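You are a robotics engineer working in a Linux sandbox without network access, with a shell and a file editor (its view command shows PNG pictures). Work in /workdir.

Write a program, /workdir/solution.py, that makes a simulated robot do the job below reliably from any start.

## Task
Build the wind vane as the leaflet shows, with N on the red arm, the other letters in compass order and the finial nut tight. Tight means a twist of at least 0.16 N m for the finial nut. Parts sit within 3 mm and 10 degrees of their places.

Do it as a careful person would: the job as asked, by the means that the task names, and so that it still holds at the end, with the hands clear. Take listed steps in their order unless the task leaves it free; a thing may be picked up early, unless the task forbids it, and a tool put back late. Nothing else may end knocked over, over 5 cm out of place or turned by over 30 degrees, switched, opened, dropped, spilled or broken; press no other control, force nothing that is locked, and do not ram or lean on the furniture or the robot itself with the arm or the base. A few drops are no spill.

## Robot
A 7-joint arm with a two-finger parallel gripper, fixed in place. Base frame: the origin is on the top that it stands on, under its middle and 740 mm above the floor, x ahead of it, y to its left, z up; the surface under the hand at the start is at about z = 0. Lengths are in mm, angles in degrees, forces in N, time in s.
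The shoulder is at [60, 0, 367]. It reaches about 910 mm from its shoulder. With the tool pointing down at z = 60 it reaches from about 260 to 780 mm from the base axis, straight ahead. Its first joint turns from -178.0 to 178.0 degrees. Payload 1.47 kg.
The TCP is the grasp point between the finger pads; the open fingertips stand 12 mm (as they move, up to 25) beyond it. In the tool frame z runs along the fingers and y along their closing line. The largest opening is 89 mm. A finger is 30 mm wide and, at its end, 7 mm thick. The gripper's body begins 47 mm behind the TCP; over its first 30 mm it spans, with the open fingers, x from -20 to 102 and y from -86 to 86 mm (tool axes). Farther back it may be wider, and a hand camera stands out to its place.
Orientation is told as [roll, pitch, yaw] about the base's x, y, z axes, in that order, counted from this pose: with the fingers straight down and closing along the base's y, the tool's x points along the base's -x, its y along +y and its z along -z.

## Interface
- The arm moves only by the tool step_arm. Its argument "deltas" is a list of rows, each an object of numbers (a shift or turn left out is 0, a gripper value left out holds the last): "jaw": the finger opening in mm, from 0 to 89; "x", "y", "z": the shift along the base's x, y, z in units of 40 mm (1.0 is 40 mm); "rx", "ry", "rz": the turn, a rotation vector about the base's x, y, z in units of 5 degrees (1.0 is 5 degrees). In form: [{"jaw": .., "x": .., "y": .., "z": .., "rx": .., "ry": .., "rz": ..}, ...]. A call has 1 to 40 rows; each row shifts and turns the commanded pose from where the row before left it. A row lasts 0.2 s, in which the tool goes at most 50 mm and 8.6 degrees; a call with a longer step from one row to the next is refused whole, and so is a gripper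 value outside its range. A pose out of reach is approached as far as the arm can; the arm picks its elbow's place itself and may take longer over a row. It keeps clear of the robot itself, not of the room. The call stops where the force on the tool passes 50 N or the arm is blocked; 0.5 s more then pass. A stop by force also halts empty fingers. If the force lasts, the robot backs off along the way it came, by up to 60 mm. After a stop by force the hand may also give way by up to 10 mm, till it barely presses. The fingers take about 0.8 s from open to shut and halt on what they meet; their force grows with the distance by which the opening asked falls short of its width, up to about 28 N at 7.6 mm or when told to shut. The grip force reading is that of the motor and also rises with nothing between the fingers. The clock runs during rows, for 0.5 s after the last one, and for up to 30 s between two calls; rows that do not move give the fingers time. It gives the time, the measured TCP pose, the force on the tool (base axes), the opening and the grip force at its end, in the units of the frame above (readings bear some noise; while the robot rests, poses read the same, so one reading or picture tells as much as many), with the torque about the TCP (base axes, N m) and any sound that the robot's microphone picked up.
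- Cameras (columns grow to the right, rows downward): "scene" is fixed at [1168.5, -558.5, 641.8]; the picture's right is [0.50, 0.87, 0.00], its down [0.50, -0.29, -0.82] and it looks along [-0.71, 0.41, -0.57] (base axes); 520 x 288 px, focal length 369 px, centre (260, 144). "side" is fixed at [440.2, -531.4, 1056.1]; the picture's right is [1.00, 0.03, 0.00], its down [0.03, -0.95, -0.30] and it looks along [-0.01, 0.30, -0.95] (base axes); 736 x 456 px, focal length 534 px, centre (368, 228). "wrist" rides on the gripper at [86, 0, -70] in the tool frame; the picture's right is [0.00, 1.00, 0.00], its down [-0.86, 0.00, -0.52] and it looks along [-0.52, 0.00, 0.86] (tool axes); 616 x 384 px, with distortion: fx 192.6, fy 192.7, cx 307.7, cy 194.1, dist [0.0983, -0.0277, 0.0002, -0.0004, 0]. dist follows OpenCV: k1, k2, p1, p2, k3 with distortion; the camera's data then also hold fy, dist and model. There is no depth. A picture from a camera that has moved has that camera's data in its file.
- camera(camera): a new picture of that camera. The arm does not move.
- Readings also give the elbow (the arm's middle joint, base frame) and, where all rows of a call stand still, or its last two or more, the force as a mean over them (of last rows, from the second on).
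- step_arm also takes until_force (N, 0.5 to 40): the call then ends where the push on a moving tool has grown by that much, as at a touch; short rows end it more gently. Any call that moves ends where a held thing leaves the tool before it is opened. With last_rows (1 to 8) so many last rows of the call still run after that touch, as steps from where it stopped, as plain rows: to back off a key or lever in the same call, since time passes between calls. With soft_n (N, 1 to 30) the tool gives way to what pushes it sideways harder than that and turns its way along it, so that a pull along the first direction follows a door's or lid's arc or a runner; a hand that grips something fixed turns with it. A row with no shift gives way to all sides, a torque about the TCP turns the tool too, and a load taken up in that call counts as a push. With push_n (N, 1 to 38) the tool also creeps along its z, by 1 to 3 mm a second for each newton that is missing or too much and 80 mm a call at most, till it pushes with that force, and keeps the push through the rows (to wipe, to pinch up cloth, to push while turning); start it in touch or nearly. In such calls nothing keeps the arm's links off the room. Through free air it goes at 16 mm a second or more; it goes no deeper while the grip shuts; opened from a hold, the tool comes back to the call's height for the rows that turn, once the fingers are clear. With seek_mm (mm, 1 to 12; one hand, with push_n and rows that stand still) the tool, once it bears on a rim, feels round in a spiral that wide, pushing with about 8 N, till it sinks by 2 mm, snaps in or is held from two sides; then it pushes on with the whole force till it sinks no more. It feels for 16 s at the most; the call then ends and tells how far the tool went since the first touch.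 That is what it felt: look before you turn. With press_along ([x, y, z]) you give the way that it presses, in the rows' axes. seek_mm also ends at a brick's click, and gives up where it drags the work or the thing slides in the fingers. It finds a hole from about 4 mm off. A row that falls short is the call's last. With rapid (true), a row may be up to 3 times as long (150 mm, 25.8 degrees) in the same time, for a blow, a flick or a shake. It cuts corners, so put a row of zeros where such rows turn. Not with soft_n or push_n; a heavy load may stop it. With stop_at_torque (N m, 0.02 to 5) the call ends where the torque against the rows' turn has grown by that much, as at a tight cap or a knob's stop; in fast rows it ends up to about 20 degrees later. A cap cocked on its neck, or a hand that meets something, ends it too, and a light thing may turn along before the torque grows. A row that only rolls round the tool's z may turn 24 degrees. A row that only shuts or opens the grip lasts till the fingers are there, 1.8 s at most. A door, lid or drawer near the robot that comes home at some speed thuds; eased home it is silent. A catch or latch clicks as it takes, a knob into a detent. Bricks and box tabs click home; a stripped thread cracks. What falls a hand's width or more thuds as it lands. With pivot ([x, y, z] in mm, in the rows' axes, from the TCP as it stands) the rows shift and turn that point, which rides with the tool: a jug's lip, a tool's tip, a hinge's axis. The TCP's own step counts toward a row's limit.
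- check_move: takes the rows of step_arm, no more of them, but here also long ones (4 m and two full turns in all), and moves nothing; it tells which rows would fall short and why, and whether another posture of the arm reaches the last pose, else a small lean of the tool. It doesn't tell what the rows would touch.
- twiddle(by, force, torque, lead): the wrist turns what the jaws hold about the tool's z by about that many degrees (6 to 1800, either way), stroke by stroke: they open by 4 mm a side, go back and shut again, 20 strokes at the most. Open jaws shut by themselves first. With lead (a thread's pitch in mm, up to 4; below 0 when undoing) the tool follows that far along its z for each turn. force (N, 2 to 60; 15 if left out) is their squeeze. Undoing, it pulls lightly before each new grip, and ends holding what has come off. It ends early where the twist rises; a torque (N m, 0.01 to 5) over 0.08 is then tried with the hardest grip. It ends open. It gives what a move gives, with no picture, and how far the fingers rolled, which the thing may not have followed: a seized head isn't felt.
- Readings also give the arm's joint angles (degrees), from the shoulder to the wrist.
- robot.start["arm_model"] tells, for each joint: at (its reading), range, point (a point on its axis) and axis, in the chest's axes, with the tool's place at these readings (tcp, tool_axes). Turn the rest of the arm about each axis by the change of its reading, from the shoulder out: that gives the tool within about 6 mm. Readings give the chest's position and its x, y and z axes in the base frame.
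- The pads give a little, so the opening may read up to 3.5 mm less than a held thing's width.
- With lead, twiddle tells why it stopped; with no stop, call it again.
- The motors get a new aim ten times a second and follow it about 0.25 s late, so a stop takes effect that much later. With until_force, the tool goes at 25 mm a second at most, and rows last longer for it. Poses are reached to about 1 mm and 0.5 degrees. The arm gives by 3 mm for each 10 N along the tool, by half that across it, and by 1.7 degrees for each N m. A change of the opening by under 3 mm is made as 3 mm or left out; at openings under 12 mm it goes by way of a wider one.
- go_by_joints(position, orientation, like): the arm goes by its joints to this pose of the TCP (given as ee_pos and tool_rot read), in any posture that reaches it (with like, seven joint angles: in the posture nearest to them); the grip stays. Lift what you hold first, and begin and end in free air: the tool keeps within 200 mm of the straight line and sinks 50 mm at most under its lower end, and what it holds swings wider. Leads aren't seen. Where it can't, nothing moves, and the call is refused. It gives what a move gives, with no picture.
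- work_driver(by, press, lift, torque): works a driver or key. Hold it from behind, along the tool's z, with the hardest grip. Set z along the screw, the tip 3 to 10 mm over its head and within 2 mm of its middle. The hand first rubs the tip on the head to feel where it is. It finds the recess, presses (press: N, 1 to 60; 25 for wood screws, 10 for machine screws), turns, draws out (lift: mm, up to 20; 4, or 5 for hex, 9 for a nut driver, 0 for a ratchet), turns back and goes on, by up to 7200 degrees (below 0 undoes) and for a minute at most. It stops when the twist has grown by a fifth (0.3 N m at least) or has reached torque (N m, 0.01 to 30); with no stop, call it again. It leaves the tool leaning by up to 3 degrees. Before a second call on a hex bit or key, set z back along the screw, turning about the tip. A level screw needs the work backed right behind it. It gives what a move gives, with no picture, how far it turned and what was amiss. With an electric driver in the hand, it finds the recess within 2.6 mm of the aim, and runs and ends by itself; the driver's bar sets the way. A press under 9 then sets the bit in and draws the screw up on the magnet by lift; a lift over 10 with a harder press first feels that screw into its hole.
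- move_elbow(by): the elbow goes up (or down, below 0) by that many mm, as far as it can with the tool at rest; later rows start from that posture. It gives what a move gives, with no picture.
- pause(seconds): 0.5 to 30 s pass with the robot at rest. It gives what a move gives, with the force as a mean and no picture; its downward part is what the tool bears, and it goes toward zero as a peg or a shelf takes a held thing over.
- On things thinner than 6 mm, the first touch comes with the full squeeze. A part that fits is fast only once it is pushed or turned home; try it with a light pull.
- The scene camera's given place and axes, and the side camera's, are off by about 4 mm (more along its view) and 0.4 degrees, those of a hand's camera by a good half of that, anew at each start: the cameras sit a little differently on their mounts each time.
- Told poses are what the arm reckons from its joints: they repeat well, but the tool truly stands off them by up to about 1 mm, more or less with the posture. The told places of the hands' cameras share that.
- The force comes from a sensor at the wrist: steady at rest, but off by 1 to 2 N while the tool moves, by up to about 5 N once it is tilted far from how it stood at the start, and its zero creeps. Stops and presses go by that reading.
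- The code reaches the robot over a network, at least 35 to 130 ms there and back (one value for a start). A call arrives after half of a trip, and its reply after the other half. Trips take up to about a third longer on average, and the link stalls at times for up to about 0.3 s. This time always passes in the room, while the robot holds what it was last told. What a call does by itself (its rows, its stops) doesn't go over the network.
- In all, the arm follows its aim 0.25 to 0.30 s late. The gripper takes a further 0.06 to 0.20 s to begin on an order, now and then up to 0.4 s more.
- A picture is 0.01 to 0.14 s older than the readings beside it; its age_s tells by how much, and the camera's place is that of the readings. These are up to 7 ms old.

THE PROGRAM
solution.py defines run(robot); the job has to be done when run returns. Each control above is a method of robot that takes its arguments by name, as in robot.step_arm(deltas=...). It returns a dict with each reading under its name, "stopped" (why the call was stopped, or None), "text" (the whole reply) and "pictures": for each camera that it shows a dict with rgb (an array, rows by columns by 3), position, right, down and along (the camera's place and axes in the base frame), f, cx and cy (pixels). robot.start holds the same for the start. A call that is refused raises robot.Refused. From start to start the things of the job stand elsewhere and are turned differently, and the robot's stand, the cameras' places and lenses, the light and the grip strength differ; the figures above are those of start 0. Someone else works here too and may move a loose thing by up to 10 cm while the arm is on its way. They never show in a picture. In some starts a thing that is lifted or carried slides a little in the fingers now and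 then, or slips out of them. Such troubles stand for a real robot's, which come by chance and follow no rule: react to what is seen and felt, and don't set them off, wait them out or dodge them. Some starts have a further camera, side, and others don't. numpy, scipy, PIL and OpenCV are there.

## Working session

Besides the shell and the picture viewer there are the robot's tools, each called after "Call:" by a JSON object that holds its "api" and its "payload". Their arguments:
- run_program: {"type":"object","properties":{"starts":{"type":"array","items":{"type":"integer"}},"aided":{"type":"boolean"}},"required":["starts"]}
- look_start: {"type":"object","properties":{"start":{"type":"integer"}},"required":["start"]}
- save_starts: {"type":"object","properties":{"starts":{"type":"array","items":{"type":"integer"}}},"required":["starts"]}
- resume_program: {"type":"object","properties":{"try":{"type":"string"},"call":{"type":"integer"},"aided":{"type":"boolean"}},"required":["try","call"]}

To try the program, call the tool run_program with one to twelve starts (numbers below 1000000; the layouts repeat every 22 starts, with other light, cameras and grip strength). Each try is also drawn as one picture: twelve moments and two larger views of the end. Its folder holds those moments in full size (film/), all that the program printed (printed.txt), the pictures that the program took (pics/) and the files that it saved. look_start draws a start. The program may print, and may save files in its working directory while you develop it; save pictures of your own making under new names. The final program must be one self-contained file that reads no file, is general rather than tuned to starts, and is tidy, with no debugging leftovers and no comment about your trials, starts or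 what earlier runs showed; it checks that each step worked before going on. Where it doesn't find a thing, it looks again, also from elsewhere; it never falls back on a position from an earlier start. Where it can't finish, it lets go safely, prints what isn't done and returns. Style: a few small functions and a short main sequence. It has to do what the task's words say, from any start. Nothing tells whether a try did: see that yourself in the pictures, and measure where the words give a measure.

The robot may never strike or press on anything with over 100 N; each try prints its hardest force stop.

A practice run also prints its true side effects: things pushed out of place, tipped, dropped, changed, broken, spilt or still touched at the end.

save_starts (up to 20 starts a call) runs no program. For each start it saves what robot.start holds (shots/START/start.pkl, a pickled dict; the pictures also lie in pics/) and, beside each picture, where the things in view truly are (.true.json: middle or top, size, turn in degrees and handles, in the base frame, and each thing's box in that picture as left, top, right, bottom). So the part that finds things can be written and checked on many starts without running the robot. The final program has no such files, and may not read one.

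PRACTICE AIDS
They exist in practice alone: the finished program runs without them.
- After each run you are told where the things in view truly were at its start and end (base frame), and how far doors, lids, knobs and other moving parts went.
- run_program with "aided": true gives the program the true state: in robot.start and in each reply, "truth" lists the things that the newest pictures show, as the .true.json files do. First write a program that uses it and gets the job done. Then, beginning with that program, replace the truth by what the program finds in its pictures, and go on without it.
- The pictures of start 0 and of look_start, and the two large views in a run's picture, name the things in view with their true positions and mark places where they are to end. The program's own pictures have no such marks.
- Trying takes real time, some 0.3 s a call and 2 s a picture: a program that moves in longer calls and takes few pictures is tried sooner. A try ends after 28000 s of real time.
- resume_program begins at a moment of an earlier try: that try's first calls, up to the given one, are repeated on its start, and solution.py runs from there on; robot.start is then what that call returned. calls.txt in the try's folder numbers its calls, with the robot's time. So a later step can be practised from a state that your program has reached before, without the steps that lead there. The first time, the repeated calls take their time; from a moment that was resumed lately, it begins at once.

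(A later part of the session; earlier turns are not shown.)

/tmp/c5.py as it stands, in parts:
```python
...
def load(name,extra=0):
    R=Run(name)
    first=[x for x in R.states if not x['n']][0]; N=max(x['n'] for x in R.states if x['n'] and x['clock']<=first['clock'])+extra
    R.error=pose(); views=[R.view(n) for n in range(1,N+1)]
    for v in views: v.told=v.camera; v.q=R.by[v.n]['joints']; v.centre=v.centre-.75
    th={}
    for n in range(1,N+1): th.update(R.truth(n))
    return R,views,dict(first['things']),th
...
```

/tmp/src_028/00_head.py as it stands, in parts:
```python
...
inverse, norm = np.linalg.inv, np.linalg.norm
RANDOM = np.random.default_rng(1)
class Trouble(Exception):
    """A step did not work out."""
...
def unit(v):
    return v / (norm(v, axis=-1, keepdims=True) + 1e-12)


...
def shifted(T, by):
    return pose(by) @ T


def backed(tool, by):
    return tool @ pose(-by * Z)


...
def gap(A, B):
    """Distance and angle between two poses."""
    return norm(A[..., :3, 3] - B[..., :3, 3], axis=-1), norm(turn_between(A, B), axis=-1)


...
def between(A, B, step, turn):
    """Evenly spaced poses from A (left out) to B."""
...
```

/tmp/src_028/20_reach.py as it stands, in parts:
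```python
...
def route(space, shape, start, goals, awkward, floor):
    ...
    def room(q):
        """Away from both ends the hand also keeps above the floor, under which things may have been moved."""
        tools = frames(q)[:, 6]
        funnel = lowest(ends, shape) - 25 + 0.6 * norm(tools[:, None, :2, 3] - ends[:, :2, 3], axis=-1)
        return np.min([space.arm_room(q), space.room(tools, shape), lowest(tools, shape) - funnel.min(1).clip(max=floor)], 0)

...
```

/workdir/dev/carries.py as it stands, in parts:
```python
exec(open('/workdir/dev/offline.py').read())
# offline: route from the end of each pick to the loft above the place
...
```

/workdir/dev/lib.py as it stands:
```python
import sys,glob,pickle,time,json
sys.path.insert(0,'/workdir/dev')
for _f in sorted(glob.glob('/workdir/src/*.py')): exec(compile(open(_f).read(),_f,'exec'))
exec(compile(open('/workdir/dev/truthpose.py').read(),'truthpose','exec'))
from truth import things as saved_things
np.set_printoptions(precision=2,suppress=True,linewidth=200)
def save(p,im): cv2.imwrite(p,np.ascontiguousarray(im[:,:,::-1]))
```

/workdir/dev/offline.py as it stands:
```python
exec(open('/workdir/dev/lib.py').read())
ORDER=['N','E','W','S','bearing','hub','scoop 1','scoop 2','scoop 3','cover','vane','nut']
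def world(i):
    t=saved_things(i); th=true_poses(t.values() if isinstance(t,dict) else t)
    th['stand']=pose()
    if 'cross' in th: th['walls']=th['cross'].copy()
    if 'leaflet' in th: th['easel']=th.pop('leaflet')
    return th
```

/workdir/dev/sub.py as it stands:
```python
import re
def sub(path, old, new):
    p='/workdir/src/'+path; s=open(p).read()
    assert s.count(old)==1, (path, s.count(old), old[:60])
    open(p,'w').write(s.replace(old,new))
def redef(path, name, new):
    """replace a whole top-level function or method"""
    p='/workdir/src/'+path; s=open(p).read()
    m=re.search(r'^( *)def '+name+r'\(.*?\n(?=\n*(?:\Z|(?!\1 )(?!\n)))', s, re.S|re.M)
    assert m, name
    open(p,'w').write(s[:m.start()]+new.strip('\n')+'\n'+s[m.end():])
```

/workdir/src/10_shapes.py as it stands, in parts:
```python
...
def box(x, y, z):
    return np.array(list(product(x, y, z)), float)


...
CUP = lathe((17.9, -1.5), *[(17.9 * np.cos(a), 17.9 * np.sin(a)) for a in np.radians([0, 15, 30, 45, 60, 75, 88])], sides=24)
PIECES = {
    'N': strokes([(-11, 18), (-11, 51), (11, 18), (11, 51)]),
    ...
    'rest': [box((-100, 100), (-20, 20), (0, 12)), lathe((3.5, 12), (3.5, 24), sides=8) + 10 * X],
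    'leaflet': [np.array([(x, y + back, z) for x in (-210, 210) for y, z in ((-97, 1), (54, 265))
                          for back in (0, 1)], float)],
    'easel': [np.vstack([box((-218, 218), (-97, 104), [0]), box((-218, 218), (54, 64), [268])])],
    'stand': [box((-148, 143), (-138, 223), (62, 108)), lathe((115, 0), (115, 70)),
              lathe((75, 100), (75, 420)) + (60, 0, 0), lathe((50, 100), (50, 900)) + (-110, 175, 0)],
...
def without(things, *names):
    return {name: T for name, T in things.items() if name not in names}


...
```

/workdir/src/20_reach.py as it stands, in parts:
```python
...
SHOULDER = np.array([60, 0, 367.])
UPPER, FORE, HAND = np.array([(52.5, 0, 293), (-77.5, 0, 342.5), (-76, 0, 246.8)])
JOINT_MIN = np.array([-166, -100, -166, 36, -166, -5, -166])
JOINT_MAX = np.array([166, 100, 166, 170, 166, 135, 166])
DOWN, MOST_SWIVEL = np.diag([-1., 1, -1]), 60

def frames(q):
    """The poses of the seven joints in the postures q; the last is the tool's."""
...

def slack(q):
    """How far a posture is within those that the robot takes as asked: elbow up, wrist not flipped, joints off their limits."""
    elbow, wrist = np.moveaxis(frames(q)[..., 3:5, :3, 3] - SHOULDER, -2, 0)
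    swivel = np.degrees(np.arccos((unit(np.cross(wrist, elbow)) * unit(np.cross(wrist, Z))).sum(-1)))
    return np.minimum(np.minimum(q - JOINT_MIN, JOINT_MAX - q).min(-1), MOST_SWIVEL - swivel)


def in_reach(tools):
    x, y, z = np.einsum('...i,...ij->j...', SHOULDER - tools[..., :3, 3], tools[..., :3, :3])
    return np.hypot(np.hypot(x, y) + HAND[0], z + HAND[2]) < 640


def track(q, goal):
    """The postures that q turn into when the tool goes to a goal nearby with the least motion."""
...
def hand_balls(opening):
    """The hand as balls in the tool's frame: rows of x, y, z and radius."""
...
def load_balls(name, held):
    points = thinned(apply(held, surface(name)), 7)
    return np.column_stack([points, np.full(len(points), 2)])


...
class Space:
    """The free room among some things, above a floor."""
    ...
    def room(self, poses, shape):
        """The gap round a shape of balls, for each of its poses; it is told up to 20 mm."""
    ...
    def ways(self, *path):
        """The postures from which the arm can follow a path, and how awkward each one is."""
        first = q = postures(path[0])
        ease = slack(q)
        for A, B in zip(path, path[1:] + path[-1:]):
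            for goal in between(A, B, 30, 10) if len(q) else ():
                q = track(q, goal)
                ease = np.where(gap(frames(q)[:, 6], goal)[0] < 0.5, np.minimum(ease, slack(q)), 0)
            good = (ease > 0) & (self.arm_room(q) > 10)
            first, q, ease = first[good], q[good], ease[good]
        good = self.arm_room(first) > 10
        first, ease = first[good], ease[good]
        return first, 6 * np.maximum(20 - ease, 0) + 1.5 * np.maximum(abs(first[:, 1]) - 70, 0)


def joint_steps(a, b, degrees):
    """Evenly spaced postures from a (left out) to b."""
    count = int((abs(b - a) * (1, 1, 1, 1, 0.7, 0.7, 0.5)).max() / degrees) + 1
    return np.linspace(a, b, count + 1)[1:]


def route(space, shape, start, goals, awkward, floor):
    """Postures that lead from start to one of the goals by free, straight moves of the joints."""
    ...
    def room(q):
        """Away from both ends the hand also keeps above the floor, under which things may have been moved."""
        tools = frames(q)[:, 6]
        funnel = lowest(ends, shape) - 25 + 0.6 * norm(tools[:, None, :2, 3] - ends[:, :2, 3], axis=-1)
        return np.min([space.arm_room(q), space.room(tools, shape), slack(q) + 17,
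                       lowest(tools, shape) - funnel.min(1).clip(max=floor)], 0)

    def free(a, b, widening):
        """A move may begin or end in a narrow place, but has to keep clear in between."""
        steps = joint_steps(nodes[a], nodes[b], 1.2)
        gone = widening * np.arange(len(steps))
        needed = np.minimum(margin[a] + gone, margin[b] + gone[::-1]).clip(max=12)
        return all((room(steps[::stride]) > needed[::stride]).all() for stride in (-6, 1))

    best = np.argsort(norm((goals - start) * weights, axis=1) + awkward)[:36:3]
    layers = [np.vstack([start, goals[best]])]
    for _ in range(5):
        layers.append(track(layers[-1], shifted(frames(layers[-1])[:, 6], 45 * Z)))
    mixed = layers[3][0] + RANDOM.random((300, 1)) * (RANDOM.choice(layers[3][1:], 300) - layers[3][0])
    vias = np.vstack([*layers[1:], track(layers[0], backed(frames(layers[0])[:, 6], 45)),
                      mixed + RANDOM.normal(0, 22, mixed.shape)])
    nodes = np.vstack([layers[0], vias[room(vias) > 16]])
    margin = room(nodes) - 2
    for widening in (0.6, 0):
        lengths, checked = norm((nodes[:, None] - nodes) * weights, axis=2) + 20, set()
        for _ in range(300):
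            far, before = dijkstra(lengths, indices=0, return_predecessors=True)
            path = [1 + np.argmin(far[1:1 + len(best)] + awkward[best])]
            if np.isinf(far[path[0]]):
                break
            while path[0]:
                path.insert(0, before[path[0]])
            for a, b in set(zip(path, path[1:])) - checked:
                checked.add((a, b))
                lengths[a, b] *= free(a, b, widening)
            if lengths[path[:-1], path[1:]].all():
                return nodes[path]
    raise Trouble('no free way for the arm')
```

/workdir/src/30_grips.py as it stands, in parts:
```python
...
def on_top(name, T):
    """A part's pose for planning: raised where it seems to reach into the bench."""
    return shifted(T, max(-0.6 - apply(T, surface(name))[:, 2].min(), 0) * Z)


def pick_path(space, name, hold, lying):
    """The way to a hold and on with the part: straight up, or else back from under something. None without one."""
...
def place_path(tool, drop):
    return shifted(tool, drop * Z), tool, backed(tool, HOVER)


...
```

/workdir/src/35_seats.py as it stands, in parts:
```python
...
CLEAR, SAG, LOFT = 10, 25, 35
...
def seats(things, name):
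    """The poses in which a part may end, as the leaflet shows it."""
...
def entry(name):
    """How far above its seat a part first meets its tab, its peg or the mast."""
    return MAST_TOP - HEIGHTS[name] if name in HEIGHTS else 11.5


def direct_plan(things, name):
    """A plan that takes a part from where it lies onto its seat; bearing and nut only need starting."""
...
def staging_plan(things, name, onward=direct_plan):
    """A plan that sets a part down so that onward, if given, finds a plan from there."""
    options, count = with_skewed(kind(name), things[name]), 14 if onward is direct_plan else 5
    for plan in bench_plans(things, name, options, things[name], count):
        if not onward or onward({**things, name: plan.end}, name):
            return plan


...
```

View /tmp/a.png

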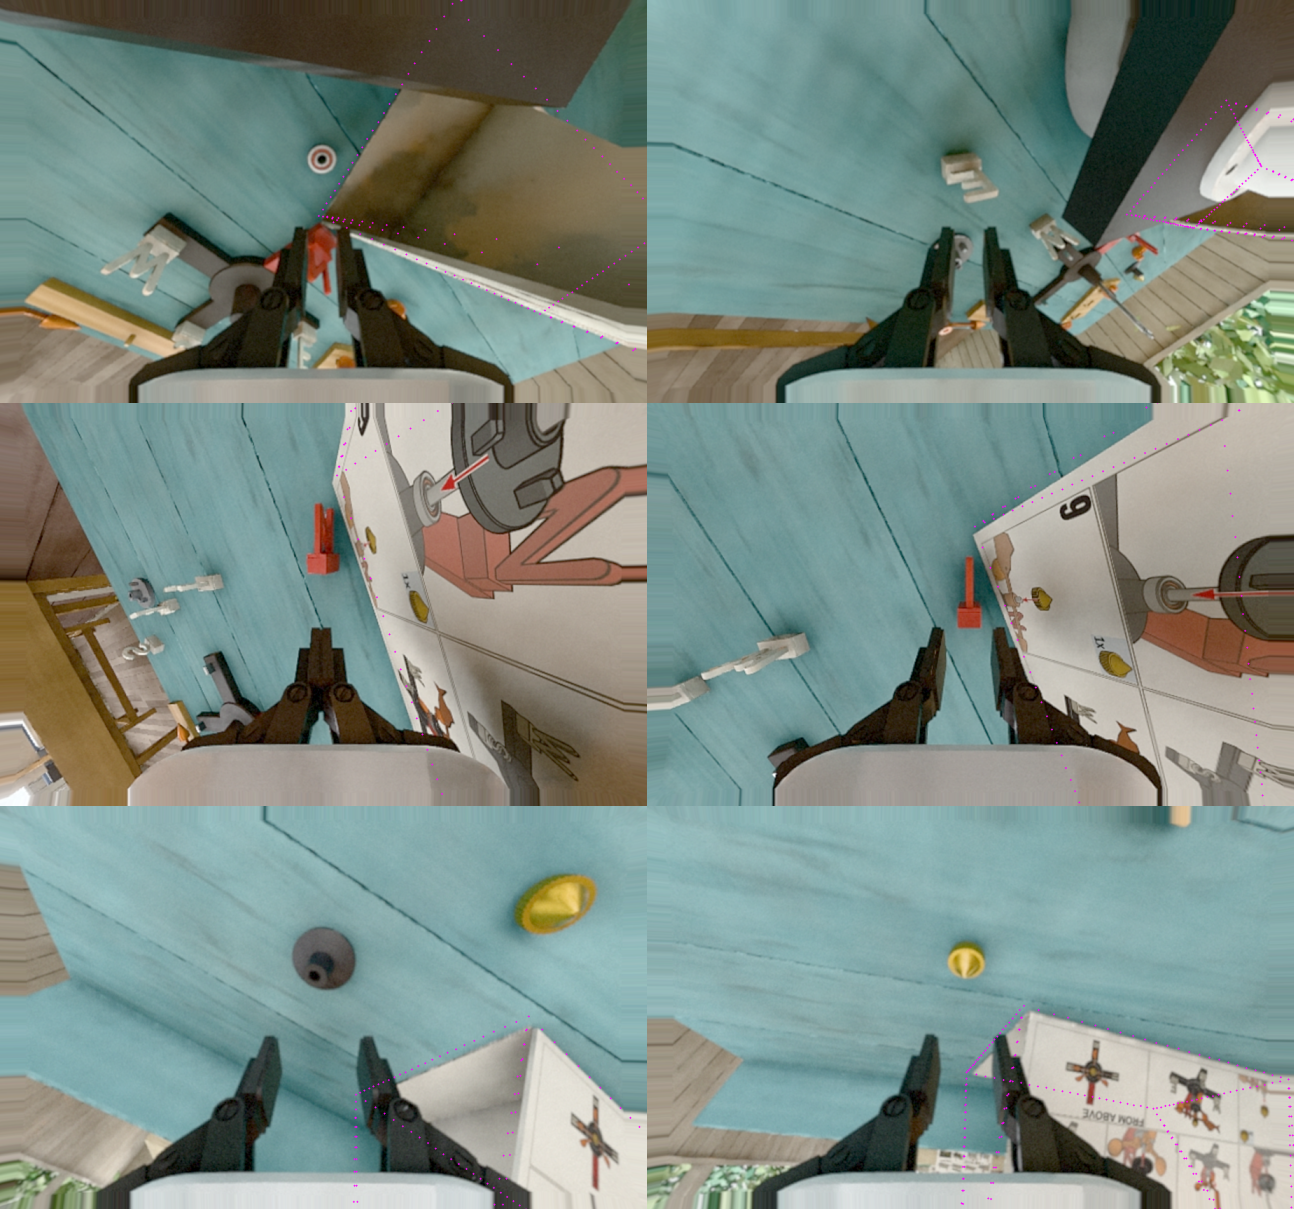

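```bash
cd /workdir; cat > /tmp/e.py <<'E'
exec(open('/workdir/dev/sub.py').read())
sub('10_shapes.py',"""    'leaflet': [np.array([(x, y + back, z) for x in (-210, 210) for y, z in ((-97, 1), (54, 265))
                          for back in (0, 1)], float)],
    'easel': [np.vstack([box((-218, 218), (-97, 104), [0]), box((-218, 218), (54, 64), [268])])],
""","""    'leaflet': [SHEET],
    'easel': [SHEET, box((-210, 210), (-97, 100), (0, 3)),
              np.vstack([box((-170, 170), (-95, 100), [0]), box((-170, 170), (55, 62), [265])])],
""")
sub('10_shapes.py',"PIECES = {","SHEET = np.vstack([box((-210, 210), (-97, -96), [1]), box((-210, 210), (54, 55), [265])])\nPIECES = {")
redef('20_reach.py','slack','''
def slack(q):
    """How far a posture is within those that the robot surely takes as asked: elbow up, wrist not flipped."""
    elbow, wrist = np.moveaxis(frames(q)[..., 3:5, :3, 3] - SHOULDER, -2, 0)
    swivel = np.degrees(np.arccos((unit(np.cross(wrist, elbow)) * unit(np.cross(wrist, Z))).sum(-1)))
    return np.min([play(q), q[..., 5] - LEAST_WRIST, MOST_SWIVEL - swivel], 0)


def play(q):
    """How far the joints are from their limits."""
    return np.minimum(q - JOINT_MIN, JOINT_MAX - q).min(-1)
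''')
sub('20_reach.py',"JOINT_MIN = np.array([-166, -100, -166, 36, -166, -5, -166])\nJOINT_MAX = np.array([166, 100, 166, 170, 166, 135, 166])",
"JOINT_MIN = np.array([-168, -100, -168, 36, -168, -75, -168])\nJOINT_MAX = np.array([168, 100, 168, 174, 168, 135, 168])")
sub('20_reach.py',"DOWN, MOST_SWIVEL = np.diag([-1., 1, -1]), 60","LEAST_WRIST, MOST_SWIVEL = -5, 60\nDOWN = np.diag([-1., 1, -1])")
sub('20_reach.py',"np.minimum(ease, slack(q)), 0)","np.minimum(ease, play(q)), 0)")
sub('20_reach.py',"space.room(tools, shape), slack(q) + 17,\n                       lowest","space.room(tools, shape), lowest")
sub('20_reach.py',"vias[room(vias) > 16]","vias[(play(vias) > -3) & (room(vias) > 16)]")
sub('20_reach.py',"""    margin = room(nodes) - 2
    for widening in (0.6, 0):
        lengths, checked = norm((nodes[:, None] - nodes) * weights, axis=2) + 20, set()
""","""    margin, risk = room(nodes) - 2, 15 * np.maximum(-slack(nodes), 0)
    for widening in (0.6, 0):
        lengths, checked = norm((nodes[:, None] - nodes) * weights, axis=2) + 20 + risk, set()
""")
sub('20_reach.py',"                lengths[a, b] *= free(a, b, widening)\n","                lengths[a, b] *= free(a, b, widening) * (1 + max(-slack(joint_steps(nodes[a], nodes[b], 10)).min(), 0) / 10)\n")
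sub('20_reach.py',"""            for a, b in set(zip(path, path[1:])) - checked:
                checked.add((a, b))""","""            moves = set(zip(path, path[1:])) - checked
            if not moves:
                return nodes[path]
            checked |= moves
            for a, b in moves:""")
sub('20_reach.py',"""            if lengths[path[:-1], path[1:]].all():
                return nodes[path]
""","")
E
python /tmp/e.py; sed -n '/^def route/,$p' src/20_reach.py | tail -28; sed -i "s/    return f'{name}:{hops}h.*/    sl=min(slack(joint_steps(a,b,45)).min() for a,b in zip(n,n[1:]))\n    return f'{name}:{hops}h\/{time.time()-t:.0f}s\/slack{sl:.0f}' if hops>6 or time.time()-t>4 or sl<-3 else ''/" dev/carries.py
export OMP_NUM_THREADS=1; (timeout 550 python dev/carries.py 0 > /tmp/l0.txt 2>&1 &); timeout 550 python dev/carries.py 1 > /tmp/l1.txt 2>&1; sleep 30; cat /tmp/l0.txt /tmp/l1.txt | cut -c1-330
```

```text
        needed = np.minimum(margin[a] + gone, margin[b] + gone[::-1]).clip(max=12)
        return all((room(steps[::stride]) > needed[::stride]).all() for stride in (-6, 1))

    best = np.argsort(norm((goals - start) * weights, axis=1) + awkward)[:36:3]
    layers = [np.vstack([start, goals[best]])]
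    for _ in range(5):
        layers.append(track(layers[-1], shifted(frames(layers[-1])[:, 6], 45 * Z)))
    mixed = layers[3][0] + RANDOM.random((300, 1)) * (RANDOM.choice(layers[3][1:], 300) - layers[3][0])
    vias = np.vstack([*layers[1:], track(layers[0], backed(frames(layers[0])[:, 6], 45)),
                      mixed + RANDOM.normal(0, 22, mixed.shape)])
    nodes = np.vstack([layers[0], vias[(play(vias) > -3) & (room(vias) > 16)]])
    margin, risk = room(nodes) - 2, 15 * np.maximum(-slack(nodes), 0)
    for widening in (0.6, 0):
        lengths, checked = norm((nodes[:, None] - nodes) * weights, axis=2) + 20 + risk, set()
        for _ in range(300):
            far, before = dijkstra(lengths, indices=0, return_predecessors=True)
            path = [1 + np.argmin(far[1:1 + len(best)] + awkward[best])]
            if np.isinf(far[path[0]]):
                break
            while path[0]:
                path.insert(0, before[path[0]])
            moves = set(zip(path, path[1:])) - checked
            if not moves:
                return nodes[path]
            checked |= moves
            for a, b in moves:
                lengths[a, b] *= free(a, b, widening) * (1 + max(-slack(joint_steps(nodes[a], nodes[b], 10)).min(), 0) / 10)
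    raise Trouble('no free way for the arm')
0 56s scoop 2:no free way for the arm(23s)
2 25s
4 18s
6 34s W:no free way for the arm(12s)
8 23s scoop 2:4h/5s/slack4
10 17s
12 13s
14 19s
16 19s
18 23s
20 17s
1 38s
3 26s
5 22s
7 22s cover:no free way for the arm(5s)
9 31s
11 23s
13 16s
15 21s
17 20s
21 21s
```

```bash
cd /workdir; cat > /tmp/t.py <<'E'
exec(open('/workdir/dev/offline.py').read())
np.set_printoptions(precision=0)
import inspect
src=open('/workdir/src/20_reach.py').read(); src=src[src.index('def route'):].replace("    raise Trouble('no free way for the arm')","    return locals()")
exec(src)
def probe(th,name,p,above):
    path=pick_path(Space(without(th,name)),name,p.hold,on_top(name,th[name])); sp=Space(without(th,name))
    Q,awk=Space(th).ways(*path)
    tool=p.place@p.hold.tool
    loads=[load_balls(name,inverse(tool)@shifted(p.place,-s*Z)) for s in (0,SAG)]; shape=np.vstack([hand_balls(p.hold.width),*loads])
    G,ga=sp.ways(*place_path(tool,above+LOFT)); print(name,'starts',len(Q),'goals',len(G)); 
    for k in np.argsort(awk)[::max(len(Q)//8,1)]:
        q=Q[k][None]
        for A,B in zip(path,path[1:]):
            for g in between(A,B,20,10): q=track(q,g)
        L=route(sp,shape,q[0],G,ga,50)
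        if isinstance(L,dict):
            n=L['nodes']; nb=len(L['best']); print(q[0],'nodes',len(n),'checked',len(L['checked']),'margins',L['margin'][:nb+1],'iter',L['_'])
            print(' start layers room',[L['room'](l[:1])[0].round() for l in L['layers']],[play(l[:1])[0].round() for l in L['layers']],' goal layers',[L['room'](l[1:2])[0].round() for l in L['layers']],[play(l[1:2])[0].round() for l in L['layers']])
            from collections import Counter as C
            bad=[(a,b) for a,b in L['checked'] if L['lengths'][a,b]==0]; print(' bad from',C(a for a,b in bad).most_common(3),'to',C(b for a,b in bad).most_common(3),'good',len(L['checked'])-len(bad))
            print(' goals',n[1:4]); break
for i,nm in ((0,'scoop 2'),(6,'W'),(7,'cover')):
    th=world(i)
    for n in ORDER[:ORDER.index(nm)]: th[n]=seats(th,n)[0]
    probe(th,nm,direct_plan(th,nm),entry(nm))
E
OMP_NUM_THREADS=1 python /tmp/t.py 2>&1 | sed 's/np.float64//g; s/np.int[0-9]*//g'
```

```text
scoop 2 starts 17 goals 70
[-22.  71.  -7.  47.  -4.  60.  80.] nodes 283 checked 415 margins [15.  3.  3.  3.  3.  3.  3.  3.  3.  3.  3.  3.  3.] iter 299
 start layers room [(17.0), (20.0), (20.0), (20.0), (20.0), (20.0)] [(11.0), (12.0), (11.0), (7.0), (-5.0), (-27.0)]  goal layers [(5.0), (6.0), (20.0), (20.0), (20.0), (20.0)] [(19.0), (20.0), (23.0), (26.0), (31.0), (37.0)]
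 bad from [((0), 60), ((13), 13), ((64), 12)] to [((1), 63), ((2), 39), ((6), 28)] good 66
 goals [[ -21.    2.    5.  155.  -11.   14.   24.]
 [ -66.    3.   49.  154.  -19.   14.   30.]
 [-104.   29.   82.  149.  -66.   33.   63.]]
W starts 6 goals 36
[ -78.    6.   62.  172. -104.   -4.   37.] nodes 221 checked 516 margins [16.  6.  6.  6.  6.  6.  6.  6.  6.  6.  6.  6.  6.] iter 299
 start layers room [(18.0), (-17.0), (-52.0), (-67.0), (-67.0), (-66.0)] [(2.0), (-1.0), (5.0), (7.0), (0.0), (-6.0)]  goal layers [(8.0), (20.0), (20.0), (20.0), (20.0), (20.0)] [(16.0), (15.0), (16.0), (13.0), (13.0), (13.0)]
 bad from [((0), 203), ((130), 51), ((148), 2)] to [((1), 22), ((9), 16), ((2), 13)] good 192
 goals [[-135.   42.   86.  158.  -60.   51. -129.]
 [-134.   28.   87.  160.  -47.   40. -138.]
 [-135.   49.   86.  158.  -65.   56. -126.]]
cover starts 15 goals 52
[-138.  -74. -154.   48.  -47.   48.   53.] nodes 220 checked 419 margins [16.  6.  6.  6.  6.  6.  6.  6.  6.  6.  6.  6.  6.] iter 299
 start layers room [(18.0), (20.0), (20.0), (20.0), (20.0), (20.0)] [(12.0), (15.0), (16.0), (14.0), (10.0), (0.0)]  goal layers [(8.0), (20.0), (20.0), (20.0), (20.0), (20.0)] [(47.0), (50.0), (51.0), (53.0), (54.0), (47.0)]
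 bad from [((0), 97), ((13), 35), ((26), 23)] to [((1), 37), ((2), 28), ((3), 25)] good 94
 goals [[  -3.    8.   17.  127.   21.   53. -120.]
 [  22.    8.   -9.  127.   25.   54. -123.]
 [ -53.   20.   69.  128.    1.   50. -105.]]
```

```bash
cd /workdir; cat > dev/routes_make.py <<'E'
exec(open('/workdir/dev/offline.py').read())
P=[]
def add(th,name,p,above):
    path=pick_path(Space(without(th,name)),name,p.hold,on_top(name,th[name]))
    Q,awk=Space(th).ways(*path); tool=p.place@p.hold.tool
    loads=[load_balls(name,inverse(tool)@shifted(p.place,-s*Z)) for s in (0,SAG)]
    G,ga=Space(without(th,name)).ways(*place_path(tool,above+LOFT))
    for k in np.argsort(awk+RANDOM.random(len(awk))*80)[:2]:
        q=Q[k][None]
        for A,B in zip(path,path[1:]):
            for g in between(A,B,20,10): q=track(q,g)
        P.append((f'{i} {name} carry',without(th,name),np.vstack([hand_balls(p.hold.width),*loads]),q[0],G,ga))
    P.append((f'{i} {name} back',dict(th),hand_balls(p.hold.opening),G[RANDOM.integers(len(G))],Q,awk))
for i in range(int(sys.argv[1]),22,2):
    th=world(i)
    if 'cross' not in th: continue
    for name in ORDER:
        if name not in th: continue
        for k in range(3):
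            if p:=direct_plan(th,name): add(th,name,p,3 if name in('nut','bearing') else entry(name)); break
            p=staging_plan(th,name) or staging_plan(th,name,staging_plan)
            if not p: print(i,name,'NONE'); break
            add(th,name,p,0); th[name]=p.end
        s=seats(th,name); th[name]=s[np.argmin(gap(s,p.place)[0])] if p else s[0]
pickle.dump(P,open(f'/workdir/dev/routes{sys.argv[1]}.pkl','wb'))
E
cat > dev/routes.py <<'E'
exec(open('/workdir/dev/offline.py').read())
P=pickle.load(open(f'/workdir/dev/routes{sys.argv[1]}.pkl','rb')); T=[];H=[];S=[];bad=[]
for tag,th,shape,q,G,ga in P:
    sp=Space(th); t=time.time()
    try:
        n=route(sp,shape,q,G,ga,50); h=np.vstack([joint_steps(a,b,45) for a,b in zip(n,n[1:])]); H.append(len(h)); S.append(slack(h).min())
    except Trouble: bad.append(tag)
    T.append(time.time()-t)
print(len(P),'time mean %.2f max %.1f'%(np.mean(T),max(T)),'hops mean %.2f max %d'%(np.mean(H),max(H)),'slack<-3: %d  <-15: %d'%((np.array(S)<-3).sum(),(np.array(S)<-15).sum()),bad)
E
cat > /tmp/e.py <<'E'
exec(open('/workdir/dev/sub.py').read())
sub('20_reach.py',"""    mixed = layers[3][0] + RANDOM.random((300, 1)) * (RANDOM.choice(layers[3][1:], 300) - layers[3][0])
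    vias = np.vstack([*layers[1:], track(layers[0], backed(frames(layers[0])[:, 6], 45)),
                      mixed + RANDOM.normal(0, 22, mixed.shape)])
""","""    mixed = layers[3][0] + RANDOM.random((200, 1)) * (RANDOM.choice(layers[3][1:], 200) - layers[3][0])
    vias = np.vstack([*layers[1:], track(layers[0], backed(frames(layers[0])[:, 6], 45)), RANDOM.normal(mixed, 20),
                      RANDOM.normal(start, 10, (60, 7)), RANDOM.normal(RANDOM.choice(layers[0][1:], 60), 10)])
""")
sub('20_reach.py',"""                lengths[a, b] *= free(a, b, widening) * (1 + max(-slack(joint_steps(nodes[a], nodes[b], 10)).min(), 0) / 10)
""","""                lengths[a, b] *= 1 + max(-slack(joint_steps(nodes[a], nodes[b], 10)).min(), 0) / 10
                if not free(a, b, widening):
                    lengths[a, b] = 0
                    lengths[a] *= 1.1
                    lengths[:, b] *= 1.1
""")
E
export OMP_NUM_THREADS=1; (python dev/routes_make.py 0; python dev/routes.py 0) > /tmp/l0.txt 2>&1 & (python dev/routes_make.py 1; python dev/routes.py 1) > /tmp/l1.txt 2>&1; wait; cat /tmp/l0.txt /tmp/l1.txt | cut -c1-500
```

```text
435 time mean 0.58 max 21.7 hops mean 2.91 max 6 slack<-3: 0  <-15: 0 ['0 scoop 2 carry', '0 scoop 2 carry', '2 scoop 1 carry']
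398 time mean 0.42 max 7.1 hops mean 2.83 max 9 slack<-3: 1  <-15: 0 ['5 bearing carry', '17 cover carry']
```

```bash
cd /workdir; grep -c "lengths\[:, b\]" src/20_reach.py; python /tmp/e.py; export OMP_NUM_THREADS=1; (python dev/routes.py 0) > /tmp/l0.txt 2>&1 & (python dev/routes.py 1) > /tmp/l1.txt 2>&1; wait; cat /tmp/l0.txt /tmp/l1.txt | cut -c1-500
```

```text
0
435 time mean 0.40 max 5.6 hops mean 3.36 max 7 slack<-3: 2  <-15: 0 []
398 time mean 0.38 max 11.3 hops mean 3.25 max 8 slack<-3: 0  <-15: 0 ['5 bearing carry', '17 cover carry']
```

```bash
cd /workdir; cat > /tmp/t.py <<'E'
exec(open('/workdir/dev/offline.py').read())
np.set_printoptions(precision=0)
src=open('/workdir/src/20_reach.py').read(); src=src[src.index('def route'):].replace("    raise Trouble('no free way for the arm')","    return locals()")
exec(src)
from collections import Counter as C
for tag,th,shape,q,G,ga in pickle.load(open('/workdir/dev/routes1.pkl','rb')):
    if tag not in ('5 bearing carry','17 cover carry'): continue
    L=route(Space(th),shape,q,G,ga,50)
    if not isinstance(L,dict): print(tag,'ok',q); continue
    n=L['nodes']; nb=len(L['best']); print(tag,q,'nodes',len(n),'checked',len(L['checked']),'margins',L['margin'][:3],'iter',L['_'],frames(q)[6,:3,3])
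    print(' start layers room',[int(L['room'](l[:1])[0]) for l in L['layers']],[int(play(l[:1])[0]) for l in L['layers']],' goal layers',[int(L['room'](l[1:2])[0]) for l in L['layers']])
    bad=[(int(a),int(b)) for a,b in L['checked'] if L['lengths'][a,b]==0]; print(' bad from',C(a for a,b in bad).most_common(3),'to',C(b for a,b in bad).most_common(3),'good',len(L['checked'])-len(bad)); print(' goals',n[1:4])
E
OMP_NUM_THREADS=1 python /tmp/t.py 2>&1
```

```text
5 bearing carry ok [-108.   11.   68.  172.  -73.   11.   22.]
5 bearing carry ok [  72.  -11. -112.  172.  -73.   11.   22.]
17 cover carry [-150.  -61. -136.   83.  -48.   56.   60.] nodes 228 checked 599 margins [16.  6.  6.] iter 299 [356. 556.  81.]
 start layers room [17, 20, 20, 20, 20, 20] [18, 16, 15, 15, 15, 16]  goal layers [8, 18, 0, -7, -9, -5]
 bad from [(0, 11), (175, 8), (64, 8)] to [(1, 7), (2, 7), (6, 6)] good 222
 goals [[-27. -13.  53. 145.  15.  44. -60.]
 [-43. -20.  69. 144.  26.  47. -69.]
 [ 32.  -8.  -6. 145.  -1.  43. -48.]]
17 cover carry ok [-89. -59. 140.  83.  43.  54.  12.]
```

```bash
cd /workdir && wc -l src/*.py && cat dev/build.sh && cat dev/wrap.py && ls
```

```text
   92 src/00_head.py
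   97 src/10_shapes.py
  214 src/20_reach.py
  146 src/30_grips.py
  112 src/35_seats.py
   73 src/40_arm.py
   27 src/45_viewpoints.py
  212 src/50_fit.py
  187 src/55_search.py
  226 src/60_scene.py
  233 src/70_steps.py
   66 src/90_run.py
 1685 total
#!/bin/bash
# usage: build.sh [extra files appended]
cd /workdir; cat src/*.py "$@" > solution.py; python -m py_compile solution.py; rm -rf __pycache__; wc -l solution.py


# ======================== dev logging ========================
import pickle, time, functools, traceback, sys
LOG = open('log.txt', 'w')
np.set_printoptions(precision=1, suppress=True, linewidth=220)
DEV = dict(depth=0, truth={}, arm=None, scene=None, pics=0, states=[])
def log(*a): print('%5.0f %s' % (DEV['arm'].reply['clock'] if DEV['arm'] else 0, ' ' * DEV['depth']), *a, file=LOG, flush=True)
def brief(a):
    if isinstance(a, (str, int, float, bool)) or a is None: return str(a)
    if isinstance(a, Plan): return 'Plan(%s lean %.0f at %s up %s)' % (brief(a.hold), lean(a.place @ a.hold.tool), a.place[:3, 3], a.place[2, :3])
    if isinstance(a, Hold): return 'Hold(w%.0f c%.0f skew%.0f)' % (a.width, a.cost, gap(a.aim, a.tool)[1])
    if isinstance(a, np.bool_): return str(a)
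    if isinstance(a, list) and a and isinstance(a[0], View): return 'views%s' % [v.n for v in a]
    if isinstance(a, list) and a and isinstance(a[0], Guess): return ' '.join('%s %.2f %s' % (g.name, g.score, against(g.name, g.pose)) for g in a[:3])
    return ''
def against(name, T):
    th = true_poses(DEV['truth'].values())
    ks = [k for k in th if kind(k) == kind(name)]
    if not ks: return '?'
    k = min(ks, key=lambda k: norm(middle_of(k, th[k]) - middle_of(k, T)))
    d = middle_of(k, T) - middle_of(k, th[k]); a = turn_between(th[k], T)
    if kind(k) in ('bearing', 'cover', 'nut'): a = np.degrees(np.arccos(T[2, 2].clip(-1, 1)))
    elif kind(k) == 'hub': a = np.array([np.degrees(np.arccos(T[2, 2].clip(-1, 1))), (heading(T[:3, 0]) - heading(th[k][:3, 0]) + 60) % 120 - 60])
    return 'err%s%s' % (d, np.round(a))
def traced(owner, name, quiet=False):
    f = getattr(owner, name) if not isinstance(owner, dict) else owner[name]
    @functools.wraps(f)
    def g(*a, **k):
        if not quiet: log(name, *filter(None, map(brief, a)))
        DEV['depth'] += 1; t = time.process_time()
        try: r = f(*a, **k)
        except Trouble as e:
            DEV['depth'] -= 1; log('!!', name, e); raise
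        DEV['depth'] -= 1; t = time.process_time() - t
        if brief(r) not in ('', 'None') or name.endswith('plan') or t > 15 and quiet: log('->', name, brief(r), '%.0fs' % t)
        return r
    if isinstance(owner, dict): owner[name] = g
    else: setattr(owner, name, g)
for _n in 'advance pick carry set_down slide_on fit_bearing screw_on_nut press_bearing direct_plan staging_plan parking_plan let_go release lower press'.split(): traced(globals(), _n)
for _n in ('search', 'route'): traced(globals(), _n, True)
for _n in 'survey find_again inspect confirm lose follow_cross'.split(): traced(Scene, _n)
traced(Scene, 'look', True); traced(Arm, 'travel', True)
_note, _init, _fit, _discover, _advance, _run, _nudge, _line_up, _jaws, _seen = Arm.note, Scene.__init__, fit, discover, advance, run, Arm.nudge, line_up, Arm.jaws, seen_in_hand
def note(self, reply):
    r = _note(self, reply); DEV['arm'] = self
    if r: log('STOP', r[:150], self.tool[:3, 3], self.force, self.opening)
    if 'fingers rolled' in reply: log('twiddle', reply['fingers rolled'], self.tool[:3, 3], self.force)
    return r
Arm.note = note
def nudge(self, *shifts):
    r = _nudge(self, *shifts); log('.', 'circle %.1f' % norm(shifts[0]) if len(shifts) > 8 else np.sum(shifts, 0), self.tool[:3, 3], 'F', self.force, self.opening); return r
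Arm.nudge = nudge
def jaws(self, o):
    r = _jaws(self, o)
    if o == 0: log('shut', self.opening, 'F', self.force, 'lean %.0f' % lean(self.tool))
    return r
Arm.jaws = jaws
def take_truth(reply):
    new = reply.get('truth') or []
    for t in new:
        key = t['name']
        if key == 'wind scoop':
            old = [k for k, u in DEV['truth'].items() if u['name'] == key]
            near = [k for k in old if norm(np.subtract(DEV['truth'][k]['centre'], t['centre'])) < 12]
            key = near[0] if near else 'scoop%d' % len(old)
        DEV['truth'][key] = t
def picture(self):
    reply = self.arm.robot.camera(camera='wrist'); take_truth(reply)
    view = View(reply['pictures']['wrist'], self.arm.reply, self.calibration)
    DEV['pics'] += 1; view.n = DEV['pics']
    DEV['states'].append(dict(n=view.n, clock=self.arm.reply['clock'], position=reply['pictures']['wrist']['position'], tool=self.arm.tool, joints=self.arm.joints, opening=self.arm.opening, cal=tuple(self.calibration),
                              readings={k: self.arm.reply[k] for k in ('ee_pos', 'tool_rot', 'joint angles', 'gripper_width')},
                              things=dict(self.things), seated=list(self.seated), truth=reply.get('truth')))
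    return view
Scene.picture = picture
def fit(views, name, T, things, doubt, reach, *a):
    U, share = _fit(views, name, T, things, doubt, reach, *a)
    if sys._getframe(1).f_code.co_name not in ('judged', '<genexpr>', '<listcomp>', 'follow_spin', 'fitted'):
        log('fit', name, [v.n for v in views], 'share %.2f' % share, 'moved', middle_of(name, U) - middle_of(name, T), turn_between(T, U), against(name, U))
    return U, share
def seen_in_hand(scene, view, name, hold):
    held = _seen(scene, view, name, hold); tool = scene.arm.tool; DEV['states'][-1].update(hold=tuple(hold), held=name)
    log('INHAND', name, view.n, 'lean %.0f camup %.1f' % (lean(tool), tool[2, 0]), 'nominal', against(name, tool @ inverse(hold.tool)), 'used', against(name, tool @ held), 'w', scene.arm.opening)
    return held
_spin = Scene.follow_spin
def follow_spin(self, views, name, riders):
    T = self.things[name]; _spin(self, views, name, riders)
    log('spin', name, turn_between(T, self.things[name]), against(name, self.things[name]), 'yaw on cross %.0f' % heading((inverse(self.things['cross']) @ self.things[name])[:3, 0]))
Scene.follow_spin = follow_spin
def discover(*a, **k):
    found = _discover(*a, **k); log('discovered', *['%s %s |' % (n, against(n, T)) for n, T in found.items()]); return found
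_cal = calibrate
def calibrate(views, *a):
    r = _cal(views, *a); log('CAL', against('cross', r[0]), np.round(r[1][0] * 10), r[1][1][:3, 3], turn_between(pose(), r[1][1]), 'clarity %.2f' % r[1][2]); return r
def advance(scene, name):
    DEV['scene'] = scene
    DEV['states'].append(dict(n=None, clock=scene.arm.reply['clock'], name=name, joints=scene.arm.joints, cal=tuple(scene.calibration), things=dict(scene.things), seated=list(scene.seated), last_seen=dict(scene.last_seen), mount=scene.mount))
    try: return _advance(scene, name)
    finally: pickle.dump(DEV['states'], open('states.pkl', 'wb'))
def run(robot):
    t = time.process_time()
    try: _run(robot)
    except Exception: log(traceback.format_exc()); print(traceback.format_exc()[-400:])
    pickle.dump(DEV['states'], open('states.pkl', 'wb'))
    log('END cpu %.0f' % (time.process_time() - t))
dev
pics
runs
shots
solution.py
src
start0
```

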